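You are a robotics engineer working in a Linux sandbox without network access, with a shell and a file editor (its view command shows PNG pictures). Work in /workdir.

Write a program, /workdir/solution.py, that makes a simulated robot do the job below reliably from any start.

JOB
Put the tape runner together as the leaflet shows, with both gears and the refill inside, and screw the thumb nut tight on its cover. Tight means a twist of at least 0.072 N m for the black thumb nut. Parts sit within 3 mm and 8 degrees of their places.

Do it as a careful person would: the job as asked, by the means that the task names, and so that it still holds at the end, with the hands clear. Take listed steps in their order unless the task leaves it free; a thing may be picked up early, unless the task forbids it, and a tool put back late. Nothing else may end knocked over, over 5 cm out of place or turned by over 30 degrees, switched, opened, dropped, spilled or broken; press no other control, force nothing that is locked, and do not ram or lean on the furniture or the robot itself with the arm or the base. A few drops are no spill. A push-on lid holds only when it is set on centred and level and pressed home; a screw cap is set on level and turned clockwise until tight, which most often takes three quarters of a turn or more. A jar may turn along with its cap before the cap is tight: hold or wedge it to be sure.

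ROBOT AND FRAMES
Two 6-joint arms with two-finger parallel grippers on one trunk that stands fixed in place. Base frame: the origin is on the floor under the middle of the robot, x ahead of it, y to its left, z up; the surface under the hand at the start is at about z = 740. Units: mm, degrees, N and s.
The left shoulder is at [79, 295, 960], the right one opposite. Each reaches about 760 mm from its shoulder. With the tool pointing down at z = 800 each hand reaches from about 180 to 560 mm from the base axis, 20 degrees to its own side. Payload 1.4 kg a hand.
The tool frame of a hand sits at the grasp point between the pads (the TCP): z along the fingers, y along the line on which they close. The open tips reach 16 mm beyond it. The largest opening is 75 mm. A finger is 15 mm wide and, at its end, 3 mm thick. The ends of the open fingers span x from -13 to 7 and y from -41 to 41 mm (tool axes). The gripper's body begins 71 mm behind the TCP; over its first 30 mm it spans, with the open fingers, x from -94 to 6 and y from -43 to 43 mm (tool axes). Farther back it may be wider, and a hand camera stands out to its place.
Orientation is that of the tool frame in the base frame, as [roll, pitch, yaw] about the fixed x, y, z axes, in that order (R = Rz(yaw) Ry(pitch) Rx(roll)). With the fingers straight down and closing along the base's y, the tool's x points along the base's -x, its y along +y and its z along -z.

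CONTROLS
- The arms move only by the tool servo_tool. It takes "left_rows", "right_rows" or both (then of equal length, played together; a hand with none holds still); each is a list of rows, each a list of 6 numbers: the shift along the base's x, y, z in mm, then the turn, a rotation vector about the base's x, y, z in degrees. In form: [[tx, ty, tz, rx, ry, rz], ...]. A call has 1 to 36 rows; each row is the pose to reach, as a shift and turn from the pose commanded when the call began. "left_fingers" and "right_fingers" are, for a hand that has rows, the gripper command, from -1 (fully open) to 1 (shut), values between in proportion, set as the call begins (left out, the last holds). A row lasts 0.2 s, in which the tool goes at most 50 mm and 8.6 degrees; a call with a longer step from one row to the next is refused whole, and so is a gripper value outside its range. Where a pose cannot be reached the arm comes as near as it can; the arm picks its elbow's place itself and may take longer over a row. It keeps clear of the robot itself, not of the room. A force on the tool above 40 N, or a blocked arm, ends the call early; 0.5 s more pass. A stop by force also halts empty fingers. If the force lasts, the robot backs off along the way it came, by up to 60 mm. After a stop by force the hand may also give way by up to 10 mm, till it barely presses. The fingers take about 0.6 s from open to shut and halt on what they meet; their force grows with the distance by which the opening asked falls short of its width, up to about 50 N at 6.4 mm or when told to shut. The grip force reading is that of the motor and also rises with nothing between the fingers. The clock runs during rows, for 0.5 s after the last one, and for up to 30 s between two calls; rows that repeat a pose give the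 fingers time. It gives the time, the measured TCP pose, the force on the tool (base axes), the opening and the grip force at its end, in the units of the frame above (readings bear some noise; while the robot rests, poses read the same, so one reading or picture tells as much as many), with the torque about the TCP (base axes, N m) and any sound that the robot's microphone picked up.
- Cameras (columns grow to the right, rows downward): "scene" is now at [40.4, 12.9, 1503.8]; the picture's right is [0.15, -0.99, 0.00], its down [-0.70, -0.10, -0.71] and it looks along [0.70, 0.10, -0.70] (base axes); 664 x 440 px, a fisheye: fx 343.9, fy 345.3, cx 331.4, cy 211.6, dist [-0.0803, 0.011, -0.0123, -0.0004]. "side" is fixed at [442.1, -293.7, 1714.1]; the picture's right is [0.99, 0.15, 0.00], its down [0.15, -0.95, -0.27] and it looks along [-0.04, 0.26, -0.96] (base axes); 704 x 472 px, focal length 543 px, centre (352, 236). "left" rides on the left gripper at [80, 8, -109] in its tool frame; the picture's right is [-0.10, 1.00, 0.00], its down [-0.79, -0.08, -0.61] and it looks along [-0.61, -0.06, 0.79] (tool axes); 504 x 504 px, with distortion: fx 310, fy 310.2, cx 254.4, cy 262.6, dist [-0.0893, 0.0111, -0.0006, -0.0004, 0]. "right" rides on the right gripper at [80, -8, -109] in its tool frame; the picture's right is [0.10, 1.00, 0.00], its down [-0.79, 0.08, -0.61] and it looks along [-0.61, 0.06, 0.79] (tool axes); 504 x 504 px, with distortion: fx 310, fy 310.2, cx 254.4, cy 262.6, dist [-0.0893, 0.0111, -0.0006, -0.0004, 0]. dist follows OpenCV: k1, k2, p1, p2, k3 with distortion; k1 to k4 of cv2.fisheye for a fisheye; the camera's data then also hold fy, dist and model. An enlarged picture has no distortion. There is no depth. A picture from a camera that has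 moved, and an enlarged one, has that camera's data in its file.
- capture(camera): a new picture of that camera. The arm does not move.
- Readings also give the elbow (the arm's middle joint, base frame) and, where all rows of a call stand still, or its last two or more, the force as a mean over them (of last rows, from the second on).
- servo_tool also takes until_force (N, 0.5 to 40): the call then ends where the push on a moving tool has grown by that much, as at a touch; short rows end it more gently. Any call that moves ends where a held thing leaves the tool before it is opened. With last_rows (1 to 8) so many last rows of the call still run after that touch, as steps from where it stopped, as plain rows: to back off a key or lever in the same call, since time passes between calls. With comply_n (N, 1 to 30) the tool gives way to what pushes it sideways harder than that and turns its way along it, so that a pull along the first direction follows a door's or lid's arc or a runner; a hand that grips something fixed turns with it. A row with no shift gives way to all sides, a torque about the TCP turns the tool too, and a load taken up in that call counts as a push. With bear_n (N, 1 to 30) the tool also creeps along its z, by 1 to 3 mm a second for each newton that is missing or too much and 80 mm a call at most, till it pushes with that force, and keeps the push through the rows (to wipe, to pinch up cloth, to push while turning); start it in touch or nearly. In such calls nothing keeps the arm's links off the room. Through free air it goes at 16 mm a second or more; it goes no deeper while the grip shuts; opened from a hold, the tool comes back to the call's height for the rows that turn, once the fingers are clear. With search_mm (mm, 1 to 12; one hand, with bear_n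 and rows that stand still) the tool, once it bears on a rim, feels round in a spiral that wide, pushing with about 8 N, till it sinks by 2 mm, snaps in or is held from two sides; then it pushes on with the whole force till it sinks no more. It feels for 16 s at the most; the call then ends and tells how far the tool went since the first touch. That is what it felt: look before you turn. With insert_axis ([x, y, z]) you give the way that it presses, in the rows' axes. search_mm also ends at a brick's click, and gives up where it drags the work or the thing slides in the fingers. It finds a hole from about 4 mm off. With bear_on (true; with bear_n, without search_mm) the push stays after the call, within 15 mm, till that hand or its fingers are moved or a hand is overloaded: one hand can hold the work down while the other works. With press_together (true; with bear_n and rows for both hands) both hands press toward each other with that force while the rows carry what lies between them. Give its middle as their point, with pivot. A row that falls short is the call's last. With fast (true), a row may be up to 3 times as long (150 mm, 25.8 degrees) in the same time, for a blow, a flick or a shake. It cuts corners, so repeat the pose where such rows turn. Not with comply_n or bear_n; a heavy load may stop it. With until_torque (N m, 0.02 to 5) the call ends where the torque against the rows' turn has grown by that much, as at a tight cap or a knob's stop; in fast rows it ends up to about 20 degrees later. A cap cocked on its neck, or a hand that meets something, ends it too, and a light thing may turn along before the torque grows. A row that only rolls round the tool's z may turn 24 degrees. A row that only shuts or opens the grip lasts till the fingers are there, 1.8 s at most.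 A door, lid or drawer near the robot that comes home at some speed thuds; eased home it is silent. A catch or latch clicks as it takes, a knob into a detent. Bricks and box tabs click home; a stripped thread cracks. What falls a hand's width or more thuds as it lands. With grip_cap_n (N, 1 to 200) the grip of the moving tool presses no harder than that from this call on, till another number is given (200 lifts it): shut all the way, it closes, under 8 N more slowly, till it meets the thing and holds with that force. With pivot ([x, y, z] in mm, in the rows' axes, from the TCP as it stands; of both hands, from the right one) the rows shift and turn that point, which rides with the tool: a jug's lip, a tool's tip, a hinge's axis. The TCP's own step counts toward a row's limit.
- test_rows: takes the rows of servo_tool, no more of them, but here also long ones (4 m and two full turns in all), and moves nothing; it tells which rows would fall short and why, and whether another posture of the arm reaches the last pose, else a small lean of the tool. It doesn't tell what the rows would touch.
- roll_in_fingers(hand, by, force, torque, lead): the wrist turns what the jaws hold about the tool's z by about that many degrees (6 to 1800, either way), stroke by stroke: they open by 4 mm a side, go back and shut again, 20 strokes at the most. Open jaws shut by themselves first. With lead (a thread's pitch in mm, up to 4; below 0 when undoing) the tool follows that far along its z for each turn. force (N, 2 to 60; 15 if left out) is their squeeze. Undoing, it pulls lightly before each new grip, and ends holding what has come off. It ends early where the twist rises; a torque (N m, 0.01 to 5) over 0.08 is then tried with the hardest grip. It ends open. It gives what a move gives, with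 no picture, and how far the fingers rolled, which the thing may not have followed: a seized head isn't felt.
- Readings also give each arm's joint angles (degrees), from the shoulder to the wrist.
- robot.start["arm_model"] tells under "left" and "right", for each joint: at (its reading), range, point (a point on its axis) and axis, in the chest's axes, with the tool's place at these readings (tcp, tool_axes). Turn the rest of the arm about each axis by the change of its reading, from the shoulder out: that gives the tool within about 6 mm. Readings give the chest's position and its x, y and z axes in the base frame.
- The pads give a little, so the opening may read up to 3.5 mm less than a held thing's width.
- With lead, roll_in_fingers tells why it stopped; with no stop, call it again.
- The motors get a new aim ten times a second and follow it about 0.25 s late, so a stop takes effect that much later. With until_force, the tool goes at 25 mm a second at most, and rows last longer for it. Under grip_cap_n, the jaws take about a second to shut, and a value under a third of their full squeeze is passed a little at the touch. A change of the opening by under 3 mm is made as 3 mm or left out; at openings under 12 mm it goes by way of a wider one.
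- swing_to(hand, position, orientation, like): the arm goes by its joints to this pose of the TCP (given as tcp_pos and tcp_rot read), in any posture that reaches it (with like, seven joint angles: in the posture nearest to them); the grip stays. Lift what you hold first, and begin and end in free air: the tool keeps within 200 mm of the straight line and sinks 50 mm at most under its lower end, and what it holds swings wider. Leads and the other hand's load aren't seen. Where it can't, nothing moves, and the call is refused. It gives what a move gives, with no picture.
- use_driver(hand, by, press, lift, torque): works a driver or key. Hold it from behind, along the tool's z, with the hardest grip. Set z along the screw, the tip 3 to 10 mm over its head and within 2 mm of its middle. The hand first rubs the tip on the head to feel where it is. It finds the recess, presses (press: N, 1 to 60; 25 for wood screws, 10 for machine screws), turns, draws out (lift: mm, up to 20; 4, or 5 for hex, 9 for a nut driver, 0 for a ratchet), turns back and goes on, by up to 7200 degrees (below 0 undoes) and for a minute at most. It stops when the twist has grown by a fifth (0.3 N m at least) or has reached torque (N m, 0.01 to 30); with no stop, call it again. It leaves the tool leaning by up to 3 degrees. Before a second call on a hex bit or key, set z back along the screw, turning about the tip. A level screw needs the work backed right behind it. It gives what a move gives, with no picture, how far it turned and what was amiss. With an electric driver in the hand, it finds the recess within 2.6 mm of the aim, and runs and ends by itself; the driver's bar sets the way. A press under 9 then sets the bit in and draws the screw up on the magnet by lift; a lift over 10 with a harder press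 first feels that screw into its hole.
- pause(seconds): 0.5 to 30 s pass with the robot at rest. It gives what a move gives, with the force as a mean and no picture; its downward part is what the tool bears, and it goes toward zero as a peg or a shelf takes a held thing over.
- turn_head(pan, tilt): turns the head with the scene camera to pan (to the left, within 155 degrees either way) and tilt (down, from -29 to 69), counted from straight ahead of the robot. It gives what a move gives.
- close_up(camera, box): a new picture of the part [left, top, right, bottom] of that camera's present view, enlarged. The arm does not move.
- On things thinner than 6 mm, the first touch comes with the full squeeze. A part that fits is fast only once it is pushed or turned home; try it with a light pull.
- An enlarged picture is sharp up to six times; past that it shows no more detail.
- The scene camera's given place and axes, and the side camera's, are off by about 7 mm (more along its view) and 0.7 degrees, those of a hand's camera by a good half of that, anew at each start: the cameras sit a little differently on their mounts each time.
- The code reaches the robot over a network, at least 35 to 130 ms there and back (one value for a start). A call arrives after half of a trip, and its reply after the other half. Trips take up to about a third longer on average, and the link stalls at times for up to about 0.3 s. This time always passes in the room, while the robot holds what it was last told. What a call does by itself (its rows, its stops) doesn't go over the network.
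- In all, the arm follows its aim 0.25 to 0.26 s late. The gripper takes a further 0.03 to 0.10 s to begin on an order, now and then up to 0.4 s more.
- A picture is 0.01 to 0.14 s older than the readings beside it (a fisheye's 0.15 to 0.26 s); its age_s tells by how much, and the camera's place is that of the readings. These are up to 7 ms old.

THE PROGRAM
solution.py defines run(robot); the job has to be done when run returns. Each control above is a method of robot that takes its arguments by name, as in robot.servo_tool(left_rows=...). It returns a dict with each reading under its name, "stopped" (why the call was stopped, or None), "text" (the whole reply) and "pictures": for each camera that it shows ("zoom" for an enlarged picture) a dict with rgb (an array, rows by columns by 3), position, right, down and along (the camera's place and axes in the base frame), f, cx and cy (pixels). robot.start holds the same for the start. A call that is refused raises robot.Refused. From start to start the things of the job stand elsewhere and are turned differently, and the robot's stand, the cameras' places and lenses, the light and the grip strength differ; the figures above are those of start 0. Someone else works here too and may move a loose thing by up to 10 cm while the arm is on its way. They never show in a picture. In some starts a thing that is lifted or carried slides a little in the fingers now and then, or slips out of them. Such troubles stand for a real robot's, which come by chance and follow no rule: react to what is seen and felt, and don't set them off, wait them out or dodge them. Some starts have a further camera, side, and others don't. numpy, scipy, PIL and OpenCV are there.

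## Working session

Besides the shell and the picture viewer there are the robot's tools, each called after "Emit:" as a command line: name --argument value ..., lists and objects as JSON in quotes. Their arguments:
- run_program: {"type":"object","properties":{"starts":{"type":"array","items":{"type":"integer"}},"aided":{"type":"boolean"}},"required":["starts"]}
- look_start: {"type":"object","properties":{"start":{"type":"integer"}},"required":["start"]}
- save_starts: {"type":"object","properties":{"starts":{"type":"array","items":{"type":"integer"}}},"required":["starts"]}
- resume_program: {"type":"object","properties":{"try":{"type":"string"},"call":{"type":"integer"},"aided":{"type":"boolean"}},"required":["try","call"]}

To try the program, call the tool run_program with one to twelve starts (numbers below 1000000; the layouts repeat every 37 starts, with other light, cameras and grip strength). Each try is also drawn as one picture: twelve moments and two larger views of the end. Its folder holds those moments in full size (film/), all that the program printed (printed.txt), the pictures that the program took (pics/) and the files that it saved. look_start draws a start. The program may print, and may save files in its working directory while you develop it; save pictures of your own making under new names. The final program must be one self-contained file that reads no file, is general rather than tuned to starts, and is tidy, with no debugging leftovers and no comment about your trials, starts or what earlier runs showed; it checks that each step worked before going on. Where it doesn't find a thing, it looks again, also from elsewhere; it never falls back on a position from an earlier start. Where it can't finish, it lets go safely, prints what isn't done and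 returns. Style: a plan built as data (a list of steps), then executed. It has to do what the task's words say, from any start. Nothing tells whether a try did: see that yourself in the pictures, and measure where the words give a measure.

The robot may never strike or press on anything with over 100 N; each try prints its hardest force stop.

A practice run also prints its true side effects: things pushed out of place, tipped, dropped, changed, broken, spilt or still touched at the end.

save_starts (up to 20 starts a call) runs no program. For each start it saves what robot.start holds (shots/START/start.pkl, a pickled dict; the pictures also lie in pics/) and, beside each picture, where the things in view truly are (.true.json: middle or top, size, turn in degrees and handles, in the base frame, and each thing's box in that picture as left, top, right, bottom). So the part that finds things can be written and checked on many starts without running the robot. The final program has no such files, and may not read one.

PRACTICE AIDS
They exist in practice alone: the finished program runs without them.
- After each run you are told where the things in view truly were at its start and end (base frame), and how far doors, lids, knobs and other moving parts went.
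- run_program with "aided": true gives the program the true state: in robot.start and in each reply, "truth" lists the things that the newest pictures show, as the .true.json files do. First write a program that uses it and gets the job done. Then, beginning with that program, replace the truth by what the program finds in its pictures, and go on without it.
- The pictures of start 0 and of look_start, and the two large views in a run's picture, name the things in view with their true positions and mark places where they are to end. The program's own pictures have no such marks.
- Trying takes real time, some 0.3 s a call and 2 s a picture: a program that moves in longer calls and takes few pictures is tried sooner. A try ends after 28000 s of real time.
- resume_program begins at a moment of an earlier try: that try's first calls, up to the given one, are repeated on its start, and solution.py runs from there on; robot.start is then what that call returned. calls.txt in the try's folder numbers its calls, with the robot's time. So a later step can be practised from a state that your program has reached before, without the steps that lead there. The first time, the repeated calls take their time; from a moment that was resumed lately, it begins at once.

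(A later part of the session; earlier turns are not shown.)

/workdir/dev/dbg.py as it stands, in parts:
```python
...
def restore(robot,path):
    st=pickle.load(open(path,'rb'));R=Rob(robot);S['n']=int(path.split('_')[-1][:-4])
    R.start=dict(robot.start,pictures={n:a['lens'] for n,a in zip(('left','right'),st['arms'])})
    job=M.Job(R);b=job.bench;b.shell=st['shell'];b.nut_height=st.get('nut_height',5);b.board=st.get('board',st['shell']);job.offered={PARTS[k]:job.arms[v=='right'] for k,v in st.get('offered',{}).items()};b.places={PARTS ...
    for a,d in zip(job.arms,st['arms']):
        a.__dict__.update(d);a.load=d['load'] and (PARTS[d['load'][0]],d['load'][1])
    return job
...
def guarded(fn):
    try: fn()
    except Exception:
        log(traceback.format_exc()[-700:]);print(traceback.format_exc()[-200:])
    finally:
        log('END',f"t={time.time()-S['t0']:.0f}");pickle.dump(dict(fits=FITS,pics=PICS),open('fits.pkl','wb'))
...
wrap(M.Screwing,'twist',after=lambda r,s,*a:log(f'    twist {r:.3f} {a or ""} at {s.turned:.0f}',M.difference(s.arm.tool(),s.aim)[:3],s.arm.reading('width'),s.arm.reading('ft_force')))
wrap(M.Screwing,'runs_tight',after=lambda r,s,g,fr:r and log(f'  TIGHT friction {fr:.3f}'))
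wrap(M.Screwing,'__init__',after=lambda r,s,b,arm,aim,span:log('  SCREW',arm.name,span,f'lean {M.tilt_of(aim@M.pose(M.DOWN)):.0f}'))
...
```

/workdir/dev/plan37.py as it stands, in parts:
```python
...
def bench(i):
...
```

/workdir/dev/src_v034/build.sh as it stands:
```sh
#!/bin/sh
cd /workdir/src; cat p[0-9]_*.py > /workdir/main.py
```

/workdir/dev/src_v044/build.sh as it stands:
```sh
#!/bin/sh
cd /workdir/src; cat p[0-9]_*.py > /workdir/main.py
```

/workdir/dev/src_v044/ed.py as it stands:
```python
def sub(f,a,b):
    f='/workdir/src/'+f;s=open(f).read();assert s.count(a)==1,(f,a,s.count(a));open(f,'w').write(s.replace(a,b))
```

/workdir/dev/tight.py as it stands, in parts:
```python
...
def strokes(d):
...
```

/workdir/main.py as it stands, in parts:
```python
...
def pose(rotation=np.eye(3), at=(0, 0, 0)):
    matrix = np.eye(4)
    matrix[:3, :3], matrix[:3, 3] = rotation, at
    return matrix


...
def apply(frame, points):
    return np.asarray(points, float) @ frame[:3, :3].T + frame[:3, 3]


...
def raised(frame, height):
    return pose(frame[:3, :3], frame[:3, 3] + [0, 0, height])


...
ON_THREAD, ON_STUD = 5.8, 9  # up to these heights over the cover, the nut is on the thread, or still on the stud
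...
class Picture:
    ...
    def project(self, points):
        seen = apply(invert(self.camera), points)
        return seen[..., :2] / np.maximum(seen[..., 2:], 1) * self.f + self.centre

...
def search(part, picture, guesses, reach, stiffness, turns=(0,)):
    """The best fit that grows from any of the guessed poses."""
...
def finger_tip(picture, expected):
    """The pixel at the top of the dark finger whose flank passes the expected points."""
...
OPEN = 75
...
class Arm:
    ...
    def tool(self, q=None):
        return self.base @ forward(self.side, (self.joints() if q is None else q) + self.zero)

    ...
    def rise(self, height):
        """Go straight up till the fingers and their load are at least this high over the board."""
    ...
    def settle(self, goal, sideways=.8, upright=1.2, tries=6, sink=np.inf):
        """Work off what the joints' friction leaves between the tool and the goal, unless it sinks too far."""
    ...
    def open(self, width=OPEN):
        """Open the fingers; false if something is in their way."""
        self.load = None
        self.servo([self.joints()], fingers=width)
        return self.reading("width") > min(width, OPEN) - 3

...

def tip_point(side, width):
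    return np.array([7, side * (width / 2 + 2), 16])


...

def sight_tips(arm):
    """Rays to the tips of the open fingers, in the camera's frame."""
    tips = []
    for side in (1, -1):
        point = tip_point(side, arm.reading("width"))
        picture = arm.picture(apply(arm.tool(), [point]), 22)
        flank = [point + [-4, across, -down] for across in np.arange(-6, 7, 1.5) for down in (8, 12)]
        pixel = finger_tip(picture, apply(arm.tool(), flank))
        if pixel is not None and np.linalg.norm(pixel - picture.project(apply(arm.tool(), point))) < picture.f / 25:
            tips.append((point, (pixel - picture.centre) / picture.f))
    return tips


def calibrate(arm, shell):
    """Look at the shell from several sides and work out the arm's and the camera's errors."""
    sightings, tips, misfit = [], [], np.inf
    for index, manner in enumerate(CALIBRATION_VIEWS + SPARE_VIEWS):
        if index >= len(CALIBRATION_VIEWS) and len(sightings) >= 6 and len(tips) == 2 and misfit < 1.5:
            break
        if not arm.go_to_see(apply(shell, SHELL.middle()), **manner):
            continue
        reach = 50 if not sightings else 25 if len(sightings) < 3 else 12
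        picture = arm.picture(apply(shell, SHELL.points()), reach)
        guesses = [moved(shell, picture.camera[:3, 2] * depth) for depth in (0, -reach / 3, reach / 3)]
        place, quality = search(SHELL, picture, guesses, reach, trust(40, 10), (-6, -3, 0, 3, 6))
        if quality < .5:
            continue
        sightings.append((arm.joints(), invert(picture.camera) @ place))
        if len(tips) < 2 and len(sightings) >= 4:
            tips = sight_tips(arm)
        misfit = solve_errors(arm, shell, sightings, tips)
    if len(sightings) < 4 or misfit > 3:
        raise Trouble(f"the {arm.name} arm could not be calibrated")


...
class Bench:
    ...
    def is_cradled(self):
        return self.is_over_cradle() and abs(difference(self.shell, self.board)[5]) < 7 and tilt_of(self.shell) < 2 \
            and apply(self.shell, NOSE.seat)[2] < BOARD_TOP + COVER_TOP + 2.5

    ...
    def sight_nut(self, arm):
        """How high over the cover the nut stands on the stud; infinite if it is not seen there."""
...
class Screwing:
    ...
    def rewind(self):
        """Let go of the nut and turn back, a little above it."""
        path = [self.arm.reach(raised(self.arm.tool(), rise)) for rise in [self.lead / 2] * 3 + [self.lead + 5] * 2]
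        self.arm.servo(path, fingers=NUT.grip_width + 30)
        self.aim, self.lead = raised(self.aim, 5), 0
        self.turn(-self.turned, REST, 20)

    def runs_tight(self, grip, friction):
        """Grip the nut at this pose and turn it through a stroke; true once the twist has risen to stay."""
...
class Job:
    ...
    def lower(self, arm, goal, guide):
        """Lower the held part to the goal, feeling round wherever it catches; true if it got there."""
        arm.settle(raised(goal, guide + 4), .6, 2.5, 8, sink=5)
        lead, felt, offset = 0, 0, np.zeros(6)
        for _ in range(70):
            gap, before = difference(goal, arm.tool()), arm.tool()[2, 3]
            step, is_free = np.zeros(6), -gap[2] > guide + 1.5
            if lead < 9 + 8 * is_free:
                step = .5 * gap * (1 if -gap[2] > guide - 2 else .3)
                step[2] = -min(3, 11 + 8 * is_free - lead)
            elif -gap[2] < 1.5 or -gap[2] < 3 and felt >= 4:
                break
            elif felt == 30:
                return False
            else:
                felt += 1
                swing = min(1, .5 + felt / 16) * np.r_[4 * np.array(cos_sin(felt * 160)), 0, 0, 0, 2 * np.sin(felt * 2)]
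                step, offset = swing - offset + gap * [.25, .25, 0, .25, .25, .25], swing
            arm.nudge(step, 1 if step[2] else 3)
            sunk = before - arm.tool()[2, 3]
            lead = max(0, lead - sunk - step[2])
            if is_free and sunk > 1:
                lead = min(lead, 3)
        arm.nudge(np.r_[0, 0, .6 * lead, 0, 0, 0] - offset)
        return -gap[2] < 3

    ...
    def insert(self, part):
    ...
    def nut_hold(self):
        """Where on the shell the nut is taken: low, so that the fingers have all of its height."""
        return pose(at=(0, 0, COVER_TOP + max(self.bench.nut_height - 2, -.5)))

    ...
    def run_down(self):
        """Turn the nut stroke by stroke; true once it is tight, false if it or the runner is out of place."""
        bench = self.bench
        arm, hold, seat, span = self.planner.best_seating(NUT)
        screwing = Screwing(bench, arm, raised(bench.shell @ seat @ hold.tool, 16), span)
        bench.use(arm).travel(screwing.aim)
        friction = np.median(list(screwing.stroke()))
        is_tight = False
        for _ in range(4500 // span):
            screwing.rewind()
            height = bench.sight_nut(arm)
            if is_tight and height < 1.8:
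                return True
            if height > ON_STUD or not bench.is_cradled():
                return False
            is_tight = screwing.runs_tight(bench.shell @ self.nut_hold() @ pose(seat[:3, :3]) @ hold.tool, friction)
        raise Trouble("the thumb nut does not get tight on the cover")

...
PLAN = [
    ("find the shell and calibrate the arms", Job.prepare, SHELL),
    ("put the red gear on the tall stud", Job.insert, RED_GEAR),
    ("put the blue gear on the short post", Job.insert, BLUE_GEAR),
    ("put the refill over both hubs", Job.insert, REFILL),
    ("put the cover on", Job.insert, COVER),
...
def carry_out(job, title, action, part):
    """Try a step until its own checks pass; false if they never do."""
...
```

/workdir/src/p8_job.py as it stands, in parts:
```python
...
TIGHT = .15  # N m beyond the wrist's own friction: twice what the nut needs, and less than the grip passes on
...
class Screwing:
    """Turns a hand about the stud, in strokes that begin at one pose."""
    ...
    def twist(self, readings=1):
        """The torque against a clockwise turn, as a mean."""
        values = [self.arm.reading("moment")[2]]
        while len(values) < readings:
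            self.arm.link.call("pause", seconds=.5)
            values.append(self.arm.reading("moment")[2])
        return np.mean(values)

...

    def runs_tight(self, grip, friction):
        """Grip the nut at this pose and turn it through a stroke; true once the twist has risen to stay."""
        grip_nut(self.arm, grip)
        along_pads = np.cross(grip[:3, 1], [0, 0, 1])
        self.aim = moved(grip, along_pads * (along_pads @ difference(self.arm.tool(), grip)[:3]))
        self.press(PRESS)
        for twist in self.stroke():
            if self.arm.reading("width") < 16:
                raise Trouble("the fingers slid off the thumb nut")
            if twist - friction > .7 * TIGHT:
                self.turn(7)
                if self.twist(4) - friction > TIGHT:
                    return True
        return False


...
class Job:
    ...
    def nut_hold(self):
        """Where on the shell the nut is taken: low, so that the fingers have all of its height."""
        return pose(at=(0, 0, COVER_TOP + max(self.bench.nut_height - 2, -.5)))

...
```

View /workdir/v/f.png

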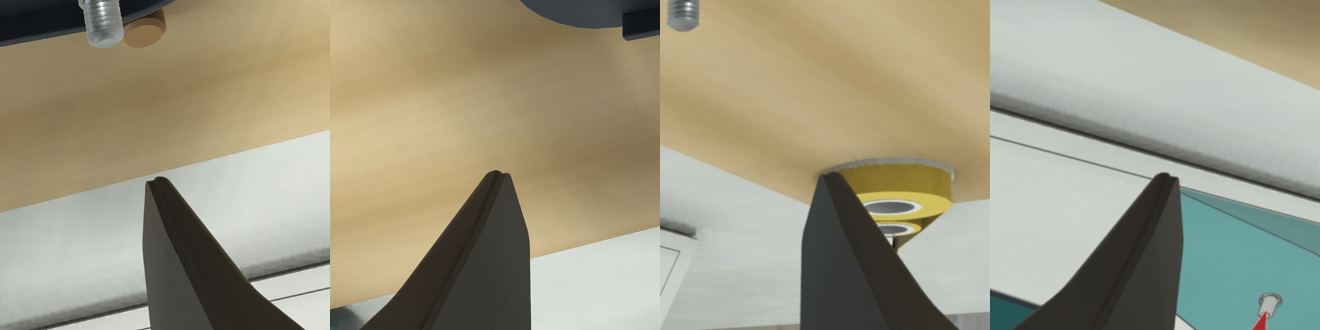

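```bash
cd /workdir/src; python3 - <<'E'
from ed import sub
s=open('p5_calibration.py').read()
a=s.index('def sight_tips(arm):');b=s.index('def calibrate(arm, shell):')
s=s[:a]+'''def sight_tips(arm, rays):
    """Add to the rays, in the camera's frame, along which the open fingers' tips have been seen."""
    for side, seen in rays.items():
        point = tip_point(side)
        picture = arm.picture(apply(arm.tool(), [point]), 22)
        flank = [point + [-4, across, -down] for across in np.arange(-6, 7, 1.5) for down in (8, 12)]
        pixel = finger_tip(picture, apply(arm.tool(), flank))
        if pixel is not None and np.linalg.norm(pixel - picture.project(apply(arm.tool(), point))) < picture.f / 25:
            seen.append((pixel - picture.centre) / picture.f)


'''+s[b:]
open('p5_calibration.py','w').write(s)
sub('p5_calibration.py','''def tip_point(side, width):
    return np.array([7, side * (width / 2 + 2), 16])''','''def tip_point(side):
    return np.array([7, side * (OPEN / 2 + 2), 16])''')
sub('p5_calibration.py','''    sightings, tips, misfit = [], [], np.inf
''','''    sightings, rays, tips, misfit = [], {1: [], -1: []}, [], np.inf
    arm.open()
''')
sub('p5_calibration.py','''        if len(tips) < 2 and len(sightings) >= 4:
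            tips = sight_tips(arm)
''','''        if len(sightings) >= 3:
            sight_tips(arm, rays)
            tips = [(tip_point(side), np.median(seen, 0)) for side, seen in rays.items() if len(seen) >= 3]
''')
sub('p8_job.py','-gap[2] < 3 and felt >= 4','-gap[2] < 3 and felt >= 10')
sub('p8_job.py','''        """Turn the nut stroke by stroke; true once it is tight, false if it or the runner is out of place."""
''','''        """Turn the nut stroke by stroke; true once it is tight, false if it or the runner is out of place.

        Finger tips that rub on the cover feel like a tight nut too, so it has to resist once more,
        from the outset, in a higher grip.
        """
''')
sub('p8_job.py','''        is_tight = False
        for _ in range(4500 // span):
            screwing.rewind()
            height = bench.sight_nut(arm)
            if is_tight and height < 1.8:
                return True
            if height > ON_STUD or not bench.is_cradled():
                return False
            is_tight = screwing.runs_tight(bench.shell @ self.nut_hold() @ pose(seat[:3, :3]) @ hold.tool, friction)
''','''        felt_tight = is_tight = False
        for _ in range(5000 // span):
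            screwing.rewind()
            height = bench.sight_nut(arm)
            if is_tight and height < 1.8:
                return True
            if height > ON_STUD or not bench.is_cradled():
                return False
            grip = bench.shell @ self.nut_hold() @ pose(seat[:3, :3]) @ hold.tool
            resists = screwing.runs_tight(raised(grip, 1.5 * felt_tight), friction)
            felt_tight, is_tight = resists, felt_tight and resists and screwing.turned < 80
''')
E
sh build.sh; cd ..; grep -n "def calibrate" -A26 main.py; cat > solution.py <<'E'
import sys; sys.path.insert(0,'/workdir/dev')
from dbg import *
def run(robot):
    def go():
        job=restore(robot,'/workdir/runs/061_start68/state_637.pkl');b=job.bench
        job.arms[0].rise(45)
        for _ in range(4): M.carry_out(job,*M.PLAN[-1]);job.arms[0].rise(45)
    guarded(go)
E
```

```text
806:def calibrate(arm, shell):
807-    """Look at the shell from several sides and work out the arm's and the camera's errors."""
808-    sightings, rays, tips, misfit = [], {1: [], -1: []}, [], np.inf
809-    arm.open()
810-    for index, manner in enumerate(CALIBRATION_VIEWS + SPARE_VIEWS):
811-        if index >= len(CALIBRATION_VIEWS) and len(sightings) >= 6 and len(tips) == 2 and misfit < 1.5:
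812-            break
813-        if not arm.go_to_see(apply(shell, SHELL.middle()), **manner):
814-            continue
815-        reach = 50 if not sightings else 25 if len(sightings) < 3 else 12
816-        picture = arm.picture(apply(shell, SHELL.points()), reach)
817-        guesses = [moved(shell, picture.camera[:3, 2] * depth) for depth in (0, -reach / 3, reach / 3)]
818-        place, quality = search(SHELL, picture, guesses, reach, trust(40, 10), (-6, -3, 0, 3, 6))
819-        if quality < .5:
820-            continue
821-        sightings.append((arm.joints(), invert(picture.camera) @ place))
822-        if len(sightings) >= 3:
823-            sight_tips(arm, rays)
824-            tips = [(tip_point(side), np.median(seen, 0)) for side, seen in rays.items() if len(seen) >= 3]
825-        misfit = solve_errors(arm, shell, sightings, tips)
826-    if len(sightings) < 4 or misfit > 3:
827-        raise Trouble(f"the {arm.name} arm could not be calibrated")
828-
829-
830-# ---------------------------------------------------------------------------- the bench
831-
832-CARRY = 36        # height over the board at which parts are carried, clear of the stud
```

Emit:
resume_program --try "061_start68" --call 637 --aided true

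```text
start 68: the program ran to its end; ended at 1486 s after 484 calls; force stops 0; side effects: none; picture: runs/063_start68/film.png
truly, at the start (base frame, mm): large red gear middle [418.0, -86.0, 756.0], turned 173.0 degrees; small blue gear middle [226.0, 48.0, 747.0], turned -179.0 degrees; tape refill middle [457.0, 261.0, 754.0], turned -95.0 degrees; teal runner cover middle [513.0, -99.0, 758.0], turned 88.0 degrees; black thumb nut middle [356.0, 26.0, 754.0], turned 84.0 degrees; runner parts board middle [395.0, 30.0, 747.0], turned -90.0 degrees; grey runner shell middle [430.0, 26.0, 762.0], turned -90.0 degrees; tape runner leaflet middle [726.0, -26.0, 873.0], turned -103.0 degrees
truly, at the end (base frame, mm): tape refill middle [431.0, 14.0, 760.0], turned -94.0 degrees; teal runner cover middle [432.0, 22.0, 760.0], turned -91.0 degrees; black thumb nut middle [433.0, 50.0, 774.0], turned 82.0 degrees; grey runner shell middle [432.0, 22.0, 762.0], turned -92.0 degrees; runner parts board middle [396.0, 30.0, 747.0], turned -90.0 degrees; tape runner leaflet middle [726.0, -26.0, 873.0], turned -103.0 degrees; foam sticker f middle [540.0, -473.0, 754.0], turned -90.0 degrees; red foam heart middle [537.0, -539.0, 754.0], turned -90.0 degrees; foam sticker o middle [540.0, -605.0, 754.0], turned -90.0 degrees; foam sticker p middle [618.0, -473.0, 754.0], turned -90.0 degrees; foam sticker c middle [618.0, -539.0, 754.0], turned -90.0 degrees; foam sticker n middle [618.0, -605.0, 754.0], turned -90.0 degrees
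Trying to screw the thumb nut tight: the hand was hindered in turning the nut: it left its path.
Trying to screw the thumb nut tight: the hand was hindered in turning the nut: it left its path.
```

```bash
cd /workdir; cat >> dev/tight.py <<'E'
def detail(d):
    for k in strokes(d): print(f"h {k['h']:4.1f} w {k['w']} ",' '.join(f"{100*t[0]:.0f}{'*'*t[2]}" for t in k['tw']),f"| w {k['tw'][-1][3]} cmd {k['cmd']:.0f} lag {k['lag']:.0f}",'TIGHT'*k['tight'])
E
python3 -c "
import sys;sys.path.insert(0,'dev');import tight;tight.detail('runs/063_start68')"; grep "TROUBLE\|STATE\|SOUND\|sweep\|cradle " runs/063_start68/dbg.txt
```

```text
h  0.5 w 20.4  6 25 15* 18 10* 24 7* 29 7* | w 19.8 cmd 170 lag 8 
h  0.3 w 20.6  2 6 11 6 5 5 | w 19.6 cmd 170 lag -8 
h  0.2 w 20.7  4 7 8 23 26* | w 20.6 cmd 120 lag 2 TIGHT
h  0.0 w 20.8  37 30* | w 20.2 cmd 35 lag 26 TIGHT
h -0.0 w 21.0  27 29* | w 20.2 cmd 35 lag 34 TIGHT
h  0.3 w 21.0  12 12 28 24* | w 20.8 cmd 92 lag 92 TIGHT
h  0.0 w 21.0  13 25 11* 31 23* | w 21.1 cmd 99 lag 94 TIGHT
h  0.3 w 20.8  -1 19 10* 26 23* | w 20.8 cmd 99 lag 99 TIGHT
h  0.1 w 20.7  4 20 16* 29 24* | w 21.0 cmd 99 lag 96 TIGHT
h  0.4 w 20.7  3 22 15* 29 22* | w 20.8 cmd 99 lag 98 TIGHT
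h -0.0 w 20.6  11 25 16* 34 26* | w 20.8 cmd 99 lag 99 TIGHT
h  0.5 w 20.6  6 23 22* | w 21.0 cmd 64 lag 62 TIGHT
h  0.1 w 20.4  11 22 19* 8 6 9 6 5 4 | w 74.7 cmd 170 lag 169 
h  0.0 w 20.2  14 31 18* 20 26* | w 20.1 cmd 99 lag 98 TIGHT
h  0.2 w 19.9  15 33 20* 35 26* | w 20.6 cmd 99 lag 98 TIGHT
h  0.2 w 19.9  14 28 22* | w 20.8 cmd 64 lag 64 TIGHT
h  0.6 w 19.9  17 5* 25 21* 27 5 6 9 5 4 7 | w 75.0 cmd 170 lag 168 
h  0.0 w 19.9  24 4* 30 22* | w 20.8 cmd 71 lag 70 TIGHT
h  0.3 w 19.6  18 5* 28 17* 25 24* | w 20.7 cmd 106 lag 106 TIGHT
h  0.7 w 19.6  16 5* 24 14* 28 22* | w 20.8 cmd 106 lag 105 TIGHT
h  0.6 w 19.8  20 6* 28 20* | w 21.0 cmd 71 lag 71 TIGHT
[725] STATE screw the thumb nut tight
[880] STATE screw the thumb nut tight
[908] TROUBLE the hand was hindered in turning the nut: it left its path
[984] STATE screw the thumb nut tight
[1017] TROUBLE the hand was hindered in turning the nut: it left its path
[1120] STATE screw the thumb nut tight
```

```bash
cd /workdir; cat > dev/tw.py <<'E'
import glob,re,sys,numpy as np
np.set_printoptions(precision=3,suppress=True,linewidth=200)
rows=[]
for d in sorted(sum((glob.glob(f'runs/{p}*') for p in ('049','059','061')),[])):
    h=None;hold=None;w=0
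    for l in open(d+'/dbg.txt'):
        m=re.search(r'NUT h=(\S+)',l)
        if m: h=float(m.group(1));hold=None
        m=re.search(r'HOLD ([lr])(-?\d+)/(\d+)',l)
        if m: hold=(m.group(1),float(m.group(2)),float(m.group(3)))
        if 'SCREW' in l: hold=None
        m=re.search(r'twist (\S+) (\(4,\))? ?at (\d+) \[(.*?)\] (\S+) \[(.*?)\]',l)
        if m and hold and h is not None and not m.group(2) and hold[2]<5:
            F=np.array(m.group(6).split(),float);gap=np.array(m.group(4).split(),float);a=np.radians(hold[1]-float(m.group(3)))
            x=-np.array([np.cos(a),np.sin(a)]);y=np.array([-np.sin(a),np.cos(a)])
            rows.append((d,h,float(m.group(1)),F[:2]@x,F[:2]@y,F[2],float(m.group(3)),float(m.group(5)),gap[:2]@x,gap[:2]@y))
R=np.array([r[1:] for r in rows]);D=np.array([r[0] for r in rows])
for lo,hi in((2.5,6),(1.5,2.5),(.9,1.5)):
    k=(R[:,0]>lo)&(R[:,0]<=hi);y=R[k,1].copy();X=R[k][:,[2,3,4,6,7,8]].copy()
    for d in set(D[k]):
        j=D[k]==d;y[j]-=y[j].mean();X[j]-=X[j].mean(0)
    c=np.linalg.lstsq(X,y,rcond=None)[0];print(lo,hi,k.sum(),'mean',R[k,1].mean().round(3),'sd',y.std().round(3),'->',(y-X@c).std().round(3),'coef Fx Fy Fz w gx gy',c,'pct',np.percentile(R[k,1],[50,90,99]))
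E
python3 dev/tw.py; grep -A14 "^\[7[89][0-9]\]   shut" runs/063_start68/dbg.txt | grep "twist\|shut" | sed 's/  */ /g'| head -14;  grep -B8 "TROUBLE" runs/063_start68/dbg.txt | grep "twist\|TROU" | sed 's/  */ /g'
```

```text
2.5 6 311 mean 0.061 sd 0.031 -> 0.03 coef Fx Fy Fz w gx gy [-0.     0.    -0.001  0.003  0.001  0.008] pct [0.06 0.1  0.13]
1.5 2.5 178 mean 0.066 sd 0.038 -> 0.037 coef Fx Fy Fz w gx gy [ 0.    -0.     0.006 -0.008  0.004  0.001] pct [0.065 0.1   0.171]
0.9 1.5 90 mean 0.074 sd 0.042 -> 0.036 coef Fx Fy Fz w gx gy [-0.001 -0.001  0.016 -0.012 -0.007  0.015] pct [0.06  0.16  0.241]
[792] shut 20.8
[794] twist -0.010 at 28 [ 1.4 0.7 -1.4] 19.9 [ 0. -0.2 6. ]
[795] twist 0.190 at 57 [ 2.1 0.1 -1. ] 21.0 [-2.2 2. 3.8]
[799] twist 0.105 (4,) at 64 [ 1.5 -0.2 -0.3] 20.7 [-0.4 1. 3.9]
[800] twist 0.260 at 92 [ 3.1 -1.9 -0.6] 20.6 [-9.1 7.2 3.3]
[804] twist 0.227 (4,) at 99 [ 4.1 -2.7 0.3] 20.8 [ 2.9 -1. 4.5]
[811] shut 20.7
[813] twist 0.040 at 28 [ 1.3 -0.3 -1.4] 19.9 [-1. 0.8 5.4]
[814] twist 0.200 at 57 [-1.1 -0.7 -0.3] 21.0 [-2.9 2.1 4.2]
[818] twist 0.155 (4,) at 64 [-1.9 -0.2 -0.2] 20.8 [-3.3 1. 4.4]
[902] twist 0.110 at 28 [-1.9 -1.1 0.4] 20.8 [-7.2 4. 6.1]
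[903] twist 0.220 at 57 [-6.1 0.5 0.3] 21.0 [-3.9 1.6 5.9]
[907] twist 0.188 (4,) at 64 [-7.5 1.5 -0.2] 21.0 [-2.7 2. 4.1]
[908] TROUBLE the hand was hindered in turning the nut: it left its path
[1006] twist 0.170 at 28 [-1.1 -0.5 0. ] 20.8 [-1.5 0.8 6.5]
[1010] twist 0.053 (4,) at 35 [-2. -0.6 0.4] 20.2 [-2.6 1.7 6.2]
[1011] twist 0.250 at 64 [-6.6 1.2 -0. ] 21.1 [-3.3 1.4 6.4]
[1015] twist 0.210 (4,) at 71 [-7.3 2.8 0.1] 20.8 [-1.8 0.3 7.4]
[1016] twist 0.270 at 99 [-8.4 8.4 0.1] 20.2 [-2.4 1.9 5.7]
[1017] TROUBLE the hand was hindered in turning the nut: it left its path
```

```bash
cd /workdir/src; python3 - <<'E'
from ed import sub
sub('p8_job.py','''    def runs_tight(self, grip, friction):
        """Grip the nut at this pose and turn it through a stroke; true once the twist has risen to stay."""
''','''    def resists(self, grip, friction, lasting):
        """Grip the nut at this pose and turn it through a stroke; true once the twist rises, if need be to last."""
''')
sub('p8_job.py','''                if self.twist(4) - friction > TIGHT:
''','''                if not lasting or self.twist(4) - friction > TIGHT:
''')
sub('p8_job.py','''        Finger tips that rub on the cover feel like a tight nut too, so it has to resist once more,
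        from the outset, in a higher grip.
''','''        Finger tips that rub on the cover feel like a tight nut too, so it has to resist once more,
        early in a stroke and in a higher grip.
''')
sub('p8_job.py','''            resists = screwing.runs_tight(raised(grip, 1.5 * felt_tight), friction)
            felt_tight, is_tight = resists, felt_tight and resists and screwing.turned < 80
''','''            resists = screwing.resists(raised(grip, 2 * felt_tight), friction, lasting=not felt_tight)
            felt_tight, is_tight = resists, felt_tight and resists and screwing.turned < 100
''')
sub('p8_job.py','max(self.bench.nut_height - 2, -.5)','max(self.bench.nut_height - 2, 0)')
E
sh build.sh; cd ..; sed -i "s/wrap(M.Screwing,'runs_tight',after=lambda r,s,g,fr:/wrap(M.Screwing,'resists',after=lambda r,s,g,fr,lasting:/" dev/dbg.py
cat > solution.py <<'E'
import sys; sys.path.insert(0,'/workdir/dev')
from dbg import *
f=M.Screwing.resists;N=[0]
def fake(s,g,fr,lasting):
    N[0]+=1
    if N[0] in (1,3):
        s.arm.settle(g,1.2,1.5,8);s.aim=g;return True
    return f(s,g,fr,lasting=lasting)
M.Screwing.resists=fake
def run(robot):
    def go():
        job=restore(robot,'/workdir/runs/061_start68/state_637.pkl');b=job.bench
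        job.arms[0].rise(45)
        for _ in range(4): M.carry_out(job,*M.PLAN[-1]);job.arms[0].rise(45)
    guarded(go)
E
```

```text
(no output)
```

Emit:
resume_program --try "061_start68" --call 637 --aided true

```text
start 68: the program ran to its end; ended at 1185 s after 247 calls; force stops 0; side effects: none; picture: runs/064_start68/film.png
truly, at the start (base frame, mm): large red gear middle [418.0, -86.0, 756.0], turned 173.0 degrees; small blue gear middle [226.0, 48.0, 747.0], turned -179.0 degrees; tape refill middle [457.0, 261.0, 754.0], turned -95.0 degrees; teal runner cover middle [513.0, -99.0, 758.0], turned 88.0 degrees; black thumb nut middle [356.0, 26.0, 754.0], turned 84.0 degrees; runner parts board middle [395.0, 30.0, 747.0], turned -90.0 degrees; grey runner shell middle [430.0, 26.0, 762.0], turned -90.0 degrees; tape runner leaflet middle [726.0, -26.0, 873.0], turned -103.0 degrees
truly, at the end (base frame, mm): tape refill middle [431.0, 14.0, 760.0], turned -92.0 degrees; teal runner cover middle [431.0, 22.0, 760.0], turned -92.0 degrees; black thumb nut middle [432.0, 50.0, 774.0], turned 88.0 degrees; grey runner shell middle [432.0, 22.0, 762.0], turned -92.0 degrees; runner parts board middle [396.0, 30.0, 747.0], turned -90.0 degrees; tape runner leaflet middle [726.0, -26.0, 873.0], turned -103.0 degrees; foam sticker f middle [540.0, -473.0, 754.0], turned -90.0 degrees; red foam heart middle [537.0, -539.0, 754.0], turned -90.0 degrees; foam sticker o middle [540.0, -605.0, 754.0], turned -90.0 degrees; foam sticker p middle [618.0, -473.0, 754.0], turned -90.0 degrees; foam sticker c middle [618.0, -539.0, 754.0], turned -90.0 degrees; foam sticker n middle [618.0, -605.0, 754.0], turned -90.0 degrees
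Trying to screw the thumb nut tight: the hand was hindered in turning the nut: it left its path.
```

```bash
cd /workdir; python3 -c "
import sys;sys.path.insert(0,'dev');import tight;tight.detail('runs/064_start68')"; grep "TROUBLE\|STATE\|SOUND\|sweep\|cradle " runs/064_start68/dbg.txt
```

```text
h  0.3 w 20.2  -3 7 5 3 4 7 | w 19.6 cmd 170 lag 7 
h  0.3 w 20.6  3 11 9 -1 6 9 | w 19.6 cmd 170 lag -6 
h  0.6 w 20.7  8 6 9 21 16* 24 30* | w 19.6 cmd 156 lag 36 TIGHT
h  1.1 w 21.0  25 | w 19.9 cmd 28 lag 24 TIGHT
h  0.4 w 21.0  27 31* | w 20.2 cmd 35 lag 30 TIGHT
h -0.0 w 20.8  11 14 29 | w 20.6 cmd 85 lag 84 TIGHT
h  0.1 w 20.8  12 18 16* 1 7 4 6 3 4 | w 74.4 cmd 170 lag 167 
h  0.2 w 20.8  5 25 22* | w 20.8 cmd 64 lag 60 TIGHT
h  0.3 w 20.4  7 22 | w 20.8 cmd 57 lag 56 TIGHT
h  0.2 w 20.6  12 28 24* | w 21.0 cmd 64 lag 63 TIGHT
h  0.2 w 20.2  8 27 | w 20.8 cmd 57 lag 56 TIGHT
[725] STATE screw the thumb nut tight
[768] STATE screw the thumb nut tight
[796] TROUBLE the hand was hindered in turning the nut: it left its path
[841] STATE screw the thumb nut tight
[883] STATE screw the thumb nut tight
```

```bash
cd /workdir; cat > solution.py <<'E'
import sys; sys.path.insert(0,'/workdir/dev')
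from dbg import *
E
rm -rf dev/src_v065; cp -r src dev/src_v065; df -h /workdir | tail -1
```

```text
/dev/vda        252G  7.4G   74G  10% /
```

Emit:
run_program --starts '[300,301,302,303,304,305,306,307,308,309,310,311]' --aided true

```text
start 300: the program ran to its end; ended at 976 s after 736 calls; force stops 0; side effects: none; picture: runs/065_start300/film.png
truly, at the start (base frame, mm): large red gear middle [416.0, 164.0, 756.0], turned -86.0 degrees; small blue gear middle [388.0, 13.0, 756.0], turned -145.0 degrees; tape refill middle [556.0, 297.0, 754.0], turned 114.0 degrees; teal runner cover middle [622.0, -13.0, 758.0], turned -110.0 degrees; black thumb nut middle [538.0, -35.0, 754.0], turned 10.0 degrees; runner parts board middle [495.0, 80.0, 747.0], turned -90.0 degrees; grey runner shell middle [530.0, 76.0, 762.0], turned -90.0 degrees
truly, at the end (base frame, mm): large red gear middle [531.0, 100.0, 758.0], turned -32.0 degrees; small blue gear middle [531.0, 70.0, 758.0], turned 80.0 degrees; tape refill middle [531.0, 65.0, 760.0], turned -90.0 degrees; teal runner cover middle [531.0, 73.0, 760.0], turned -92.0 degrees; black thumb nut middle [532.0, 100.0, 774.0], turned 58.0 degrees; red foam heart middle [637.0, -489.0, 754.0], turned -90.0 degrees; foam sticker f middle [640.0, -423.0, 754.0], turned -90.0 degrees; foam sticker o middle [640.0, -555.0, 754.0], turned -90.0 degrees
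Trying to put the refill over both hubs: the refill has been moved.
Trying to put the cover on: the fingers missed the cover.
Trying to put the cover on: the fingers missed the cover.
The tape runner is together and its thumb nut is tight.

start 301: the program ran to its end; ended at 875 s after 686 calls; force stops 0; side effects: none; picture: runs/065_start301/film.png
truly, at the start (base frame, mm): large red gear middle [399.0, -74.0, 756.0], turned -154.0 degrees; small blue gear middle [309.0, 77.0, 753.0], turned 49.0 degrees; tape refill middle [560.0, 223.0, 754.0], turned 111.0 degrees; teal runner cover middle [586.0, 71.0, 755.0], turned 87.0 degrees; black thumb nut middle [367.0, 76.0, 754.0], turned 41.0 degrees; runner parts board middle [445.0, 30.0, 747.0], turned -90.0 degrees; grey runner shell middle [480.0, 26.0, 762.0], turned -90.0 degrees
truly, at the end (base frame, mm): large red gear middle [481.0, 52.0, 758.0], turned 172.0 degrees; small blue gear middle [480.0, 21.0, 758.0], turned -91.0 degrees; tape refill middle [480.0, 17.0, 760.0], turned -90.0 degrees; teal runner cover middle [481.0, 25.0, 760.0], turned -92.0 degrees; black thumb nut middle [482.0, 52.0, 774.0], turned 59.0 degrees; foam sticker f middle [590.0, -473.0, 754.0], turned -90.0 degrees; red foam heart middle [587.0, -539.0, 754.0], turned -90.0 degrees; foam sticker o middle [590.0, -605.0, 754.0], turned -90.0 degrees
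Trying to put the refill over both hubs: the refill slipped out of the fingers.
Trying to put the cover on: the fingers missed the cover.
The tape runner is together and its thumb nut is tight.

start 302: the program ran to its end; ended at 852 s after 623 calls; force stops 0; side effects: none; picture: runs/065_start302/film.png
truly, at the start (base frame, mm): large red gear middle [322.0, 101.0, 756.0], turned -138.0 degrees; small blue gear middle [252.0, 13.0, 751.0], turned -95.0 degrees; tape refill middle [456.0, 157.0, 754.0], turned -120.0 degrees; teal runner cover middle [528.0, -100.0, 757.0], turned 110.0 degrees; black thumb nut middle [368.0, 46.0, 754.0], turned -127.0 degrees; runner parts board middle [395.0, 30.0, 747.0], turned -90.0 degrees; grey runner shell middle [430.0, 26.0, 762.0], turned -90.0 degrees; tape runner leaflet middle [724.0, 14.0, 873.0], turned -85.0 degrees
truly, at the end (base frame, mm): large red gear middle [433.0, 49.0, 758.0], turned -173.0 degrees; small blue gear middle [431.0, 18.0, 758.0], turned -139.0 degrees; tape refill middle [431.0, 13.0, 760.0], turned -93.0 degrees; teal runner cover middle [431.0, 22.0, 760.0], turned -92.0 degrees; black thumb nut middle [432.0, 49.0, 774.0], turned -76.0 degrees; foam sticker f middle [540.0, -473.0, 754.0], turned -90.0 degrees; red foam heart middle [537.0, -539.0, 754.0], turned -90.0 degrees; foam sticker o middle [540.0, -605.0, 754.0], turned -90.0 degrees; foam sticker p middle [618.0, -473.0, 754.0], turned -90.0 degrees; foam sticker c middle [618.0, -539.0, 754.0], turned -90.0 degrees; foam sticker n middle [618.0, -605.0, 754.0], turned -90.0 degrees
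The tape runner is together and its thumb nut is tight.

start 303: the program ran to its end; ended at 899 s after 664 calls; force stops 0; side effects: none; picture: runs/065_start303/film.png
truly, at the start (base frame, mm): large red gear middle [407.0, 15.0, 756.0], turned 177.0 degrees; small blue gear middle [318.0, -60.0, 756.0], turned -4.0 degrees; tape refill middle [564.0, 206.0, 754.0], turned 130.0 degrees; teal runner cover middle [588.0, 44.0, 755.0], turned -92.0 degrees; black thumb nut middle [394.0, 110.0, 754.0], turned 87.0 degrees; runner parts board middle [445.0, 80.0, 747.0], turned -90.0 degrees; grey runner shell middle [480.0, 76.0, 762.0], turned -90.0 degrees
truly, at the end (base frame, mm): large red gear middle [481.0, 103.0, 758.0], turned 123.0 degrees; small blue gear middle [480.0, 72.0, 758.0], turned 23.0 degrees; tape refill middle [480.0, 68.0, 760.0], turned -91.0 degrees; teal runner cover middle [480.0, 76.0, 760.0], turned -92.0 degrees; black thumb nut middle [481.0, 103.0, 774.0], turned 135.0 degrees; red foam heart middle [587.0, -489.0, 754.0], turned -90.0 degrees; foam sticker f middle [590.0, -423.0, 754.0], turned -90.0 degrees; foam sticker o middle [590.0, -555.0, 754.0], turned -90.0 degrees
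The tape runner is together and its thumb nut is tight.

start 304: the program ran to its end; ended at 777 s after 558 calls; force stops 0; side effects: none; picture: runs/065_start304/film.png
truly, at the start (base frame, mm): large red gear middle [260.0, -14.0, 756.0], turned 30.0 degrees; small blue gear middle [229.0, -134.0, 756.0], turned -73.0 degrees; tape refill middle [437.0, 314.0, 754.0], turned -15.0 degrees; teal runner cover middle [459.0, -43.0, 758.0], turned -4.0 degrees; black thumb nut middle [306.0, 131.0, 754.0], turned 25.0 degrees; grey runner shell middle [380.0, 76.0, 762.0], turned -90.0 degrees; runner parts board middle [345.0, 80.0, 747.0], turned -90.0 degrees; tape runner leaflet middle [656.0, 149.0, 873.0], turned -90.0 degrees
truly, at the end (base frame, mm): large red gear middle [382.0, 100.0, 758.0], turned -65.0 degrees; small blue gear middle [382.0, 68.0, 758.0], turned -175.0 degrees; tape refill middle [382.0, 64.0, 760.0], turned -91.0 degrees; teal runner cover middle [381.0, 72.0, 760.0], turned -92.0 degrees; black thumb nut middle [382.0, 99.0, 774.0], turned 86.0 degrees; red foam heart middle [487.0, -489.0, 754.0], turned -90.0 degrees; foam sticker f middle [490.0, -423.0, 754.0], turned -90.0 degrees; foam sticker o middle [490.0, -555.0, 754.0], turned -90.0 degrees; foam sticker c middle [568.0, -489.0, 754.0], turned -90.0 degrees; foam sticker p middle [568.0, -423.0, 754.0], turned -90.0 degrees; foam sticker n middle [568.0, -555.0, 754.0], turned -90.0 degrees; runner parts board middle [345.0, 80.0, 747.0], turned -90.0 degrees; foam sticker r middle [646.0, -423.0, 754.0], turned -90.0 degrees; grey runner shell middle [381.0, 71.0, 762.0], turned -92.0 degrees; foam sticker u middle [646.0, -489.0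, 754.0], turned -90.0 degrees; blue foam flower middle [646.0, -555.0, 755.0], turned -90.0 degrees
Trying to put the cover on: the fingers missed the cover.
Trying to put the cover on: the cover is not where it was seen.
The tape runner is together and its thumb nut is tight.

start 305: the program ran to its end; ended at 924 s after 690 calls; force stops 0; side effects: none; picture: runs/065_start305/film.png
truly, at the start (base frame, mm): large red gear middle [297.0, -158.0, 756.0], turned 176.0 degrees; small blue gear middle [256.0, -74.0, 752.0], turned -66.0 degrees; tape refill middle [501.0, 165.0, 754.0], turned 172.0 degrees; teal runner cover middle [455.0, -287.0, 758.0], turned -176.0 degrees; black thumb nut middle [347.0, -144.0, 754.0], turned -109.0 degrees; runner parts board middle [395.0, -70.0, 747.0], turned -90.0 degrees; grey runner shell middle [430.0, -74.0, 762.0], turned -90.0 degrees; tape runner leaflet middle [688.0, 44.0, 873.0], turned -91.0 degrees
truly, at the end (base frame, mm): large red gear middle [430.0, -45.0, 758.0], turned 178.0 degrees; small blue gear middle [429.0, -76.0, 758.0], turned -100.0 degrees; tape refill middle [428.0, -81.0, 760.0], turned -93.0 degrees; teal runner cover middle [430.0, -73.0, 760.0], turned -90.0 degrees; black thumb nut middle [430.0, -45.0, 774.0], turned -20.0 degrees; foam sticker f middle [540.0, -573.0, 754.0], turned -90.0 degrees; red foam heart middle [537.0, -639.0, 754.0], turned -90.0 degrees; foam sticker o middle [540.0, -705.0, 754.0], turned -90.0 degrees; foam sticker p middle [618.0, -573.0, 754.0], turned -90.0 degrees; foam sticker c middle [618.0, -639.0, 754.0], turned -90.0 degrees; runner parts board middle [395.0, -70.0, 747.0], turned -90.0 degrees
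Trying to put the cover on: the fingers missed the cover.
Trying to put the cover on: the cover is not where it was seen.
The tape runner is together and its thumb nut is tight.

start 306: the program ran to its end; ended at 945 s after 673 calls; force stops 0; side effects: none; picture: runs/065_start306/film.png
truly, at the start (base frame, mm): large red gear middle [521.0, -74.0, 756.0], turned 56.0 degrees; small blue gear middle [370.0, 2.0, 756.0], turned -156.0 degrees; tape refill middle [538.0, 234.0, 754.0], turned -156.0 degrees; teal runner cover middle [630.0, -180.0, 755.0], turned 74.0 degrees; black thumb nut middle [446.0, 87.0, 754.0], turned -106.0 degrees; runner parts board middle [495.0, 30.0, 747.0], turned -90.0 degrees; grey runner shell middle [530.0, 26.0, 762.0], turned -90.0 degrees
truly, at the end (base frame, mm): large red gear middle [532.0, 54.0, 758.0], turned 105.0 degrees; small blue gear middle [531.0, 23.0, 758.0], turned 168.0 degrees; tape refill middle [530.0, 18.0, 760.0], turned -91.0 degrees; teal runner cover middle [531.0, 26.0, 760.0], turned -91.0 degrees; black thumb nut middle [532.0, 54.0, 774.0], turned -121.0 degrees; foam sticker f middle [640.0, -473.0, 754.0], turned -90.0 degrees; red foam heart middle [637.0, -539.0, 754.0], turned -90.0 degrees
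The tape runner is together and its thumb nut is tight.

start 307: the program ran to its end; ended at 799 s after 582 calls; force stops 0; side effects: none; picture: runs/065_start307/film.png
truly, at the start (base frame, mm): large red gear middle [365.0, 195.0, 756.0], turned 32.0 degrees; small blue gear middle [266.0, 131.0, 756.0], turned -122.0 degrees; tape refill middle [497.0, 262.0, 754.0], turned 127.0 degrees; teal runner cover middle [489.0, -59.0, 758.0], turned 160.0 degrees; black thumb nut middle [392.0, 42.0, 754.0], turned -105.0 degrees; runner parts board middle [395.0, 130.0, 747.0], turned -90.0 degrees; grey runner shell middle [430.0, 126.0, 762.0], turned -90.0 degrees
truly, at the end (base frame, mm): large red gear middle [432.0, 150.0, 758.0], turned 9.0 degrees; small blue gear middle [431.0, 119.0, 758.0], turned -135.0 degrees; tape refill middle [431.0, 115.0, 760.0], turned -93.0 degrees; teal runner cover middle [431.0, 122.0, 760.0], turned -91.0 degrees; black thumb nut middle [432.0, 149.0, 774.0], turned -62.0 degrees; foam sticker o middle [540.0, -505.0, 754.0], turned -90.0 degrees; red foam heart middle [537.0, -439.0, 754.0], turned -90.0 degrees; foam sticker f middle [540.0, -373.0, 754.0], turned -90.0 degrees; foam sticker n middle [618.0, -505.0, 754.0], turned -90.0 degrees; foam sticker c middle [618.0, -439.0, 754.0], turned -90.0 degrees; runner parts board middle [395.0, 130.0, 747.0], turned -90.0 degrees; foam sticker p middle [618.0, -373.0, 754.0], turned -90.0 degrees; grey runner shell middle [431.0, 121.0, 762.0], turned -92.0 degrees
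The tape runner is together and its thumb nut is tight.

start 308: the program ran to its end; ended at 813 s after 605 calls; force stops 0; side effects: none; picture: runs/065_start308/film.png
truly, at the start (base frame, mm): large red gear middle [412.0, -50.0, 756.0], turned 179.0 degrees; small blue gear middle [452.0, -300.0, 747.0], turned 23.0 degrees; tape refill middle [499.0, 215.0, 754.0], turned -151.0 degrees; teal runner cover middle [557.0, -253.0, 758.0], turned -74.0 degrees; black thumb nut middle [446.0, -120.0, 754.0], turned -70.0 degrees; runner parts board middle [445.0, -20.0, 747.0], turned -90.0 degrees; grey runner shell middle [480.0, -24.0, 762.0], turned -90.0 degrees
truly, at the end (base frame, mm): large red gear middle [481.0, 3.0, 758.0], turned 169.0 degrees; small blue gear middle [481.0, -28.0, 758.0], turned 24.0 degrees; tape refill middle [480.0, -33.0, 760.0], turned -92.0 degrees; teal runner cover middle [481.0, -24.0, 760.0], turned -92.0 degrees; black thumb nut middle [482.0, 3.0, 774.0], turned 18.0 degrees; foam sticker f middle [590.0, -523.0, 754.0], turned -90.0 degrees; red foam heart middle [587.0, -589.0, 754.0], turned -90.0 degrees; foam sticker o middle [590.0, -655.0, 754.0], turned -90.0 degrees
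The tape runner is together and its thumb nut is tight.

start 309: the program ran to its end; ended at 921 s after 708 calls; force stops 0; side effects: none; picture: runs/065_start309/film.png
truly, at the start (base frame, mm): large red gear middle [460.0, 75.0, 756.0], turned -2.0 degrees; small blue gear middle [396.0, -1.0, 756.0], turned -24.0 degrees; tape refill middle [608.0, 359.0, 754.0], turned 109.0 degrees; teal runner cover middle [596.0, -103.0, 758.0], turned -14.0 degrees; black thumb nut middle [407.0, 77.0, 754.0], turned 130.0 degrees; runner parts board middle [495.0, 130.0, 747.0], turned -90.0 degrees; grey runner shell middle [530.0, 126.0, 762.0], turned -90.0 degrees; red foam heart middle [637.0, -439.0, 754.0], turned -90.0 degrees; foam sticker f middle [640.0, -373.0, 754.0], turned -90.0 degrees; foam sticker o middle [640.0, -505.0, 754.0], turned -90.0 degrees
truly, at the end (base frame, mm): large red gear middle [532.0, 151.0, 758.0], turned 42.0 degrees; small blue gear middle [530.0, 120.0, 758.0], turned 20.0 degrees; tape refill middle [529.0, 115.0, 760.0], turned -93.0 degrees; teal runner cover middle [531.0, 123.0, 760.0], turned -92.0 degrees; black thumb nut middle [532.0, 151.0, 774.0], turned 177.0 degrees; red foam heart middle [637.0, -439.0, 754.0], turned -90.0 degrees; foam sticker o middle [640.0, -505.0, 754.0], turned -90.0 degrees; foam sticker f middle [640.0, -373.0, 754.0], turned -90.0 degrees; runner parts board middle [496.0, 130.0, 747.0], turned -90.0 degrees
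Trying to put the red gear on the tall stud: the fingers did not get round the red gear.
Trying to put the refill over both hubs: the fingers did not get round the refill.
Trying to put the cover on: the cover slipped out of the fingers.
The tape runner is together and its thumb nut is tight.

start 310: the program ran to its end; ended at 944 s after 688 calls; force stops 0; side effects: none; picture: runs/065_start310/film.png
truly, at the start (base frame, mm): large red gear middle [415.0, 186.0, 756.0], turned 29.0 degrees; small blue gear middle [354.0, -43.0, 747.0], turned 34.0 degrees; tape refill middle [553.0, 356.0, 749.0], turned 158.0 degrees; teal runner cover middle [583.0, -46.0, 758.0], turned 21.0 degrees; black thumb nut middle [473.0, 59.0, 754.0], turned 134.0 degrees; runner parts board middle [495.0, 80.0, 747.0], turned -90.0 degrees; grey runner shell middle [530.0, 76.0, 762.0], turned -90.0 degrees
truly, at the end (base frame, mm): large red gear middle [532.0, 100.0, 758.0], turned 124.0 degrees; small blue gear middle [531.0, 68.0, 758.0], turned -70.0 degrees; tape refill middle [530.0, 64.0, 760.0], turned -94.0 degrees; teal runner cover middle [531.0, 72.0, 760.0], turned -92.0 degrees; black thumb nut middle [532.0, 100.0, 774.0], turned -165.0 degrees; red foam heart middle [637.0, -489.0, 754.0], turned -90.0 degrees; foam sticker f middle [640.0, -423.0, 754.0], turned -90.0 degrees; foam sticker o middle [640.0, -555.0, 754.0], turned -90.0 degrees
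Trying to put the cover on: the cover is not where it was seen.
The tape runner is together and its thumb nut is tight.

start 311: the program ran to its end; ended at 1255 s after 969 calls; force stops 0; side effects: none; picture: runs/065_start311/film.png
truly, at the start (base frame, mm): large red gear middle [410.0, 95.0, 756.0], turned -123.0 degrees; small blue gear middle [390.0, -288.0, 747.0], turned -12.0 degrees; tape refill middle [621.0, 132.0, 754.0], turned 92.0 degrees; teal runner cover middle [572.0, -240.0, 758.0], turned 34.0 degrees; black thumb nut middle [462.0, -31.0, 754.0], turned 63.0 degrees; runner parts board middle [495.0, -20.0, 747.0], turned -90.0 degrees; grey runner shell middle [530.0, -24.0, 762.0], turned -90.0 degrees
truly, at the end (base frame, mm): large red gear middle [534.0, -2.0, 758.0], turned -75.0 degrees; small blue gear middle [533.0, -33.0, 758.0], turned 94.0 degrees; tape refill middle [533.0, -38.0, 760.0], turned -92.0 degrees; teal runner cover middle [532.0, -30.0, 760.0], turned -91.0 degrees; black thumb nut middle [533.0, -2.0, 774.0], turned 32.0 degrees; foam sticker f middle [640.0, -523.0, 754.0], turned -90.0 degrees; red foam heart middle [637.0, -589.0, 754.0], turned -90.0 degrees
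Trying to put the refill over both hubs: the refill slipped out of the fingers.
Trying to screw the thumb nut tight: the fingers missed the thumb nut.
The tape runner is together and its thumb nut is tight.
```

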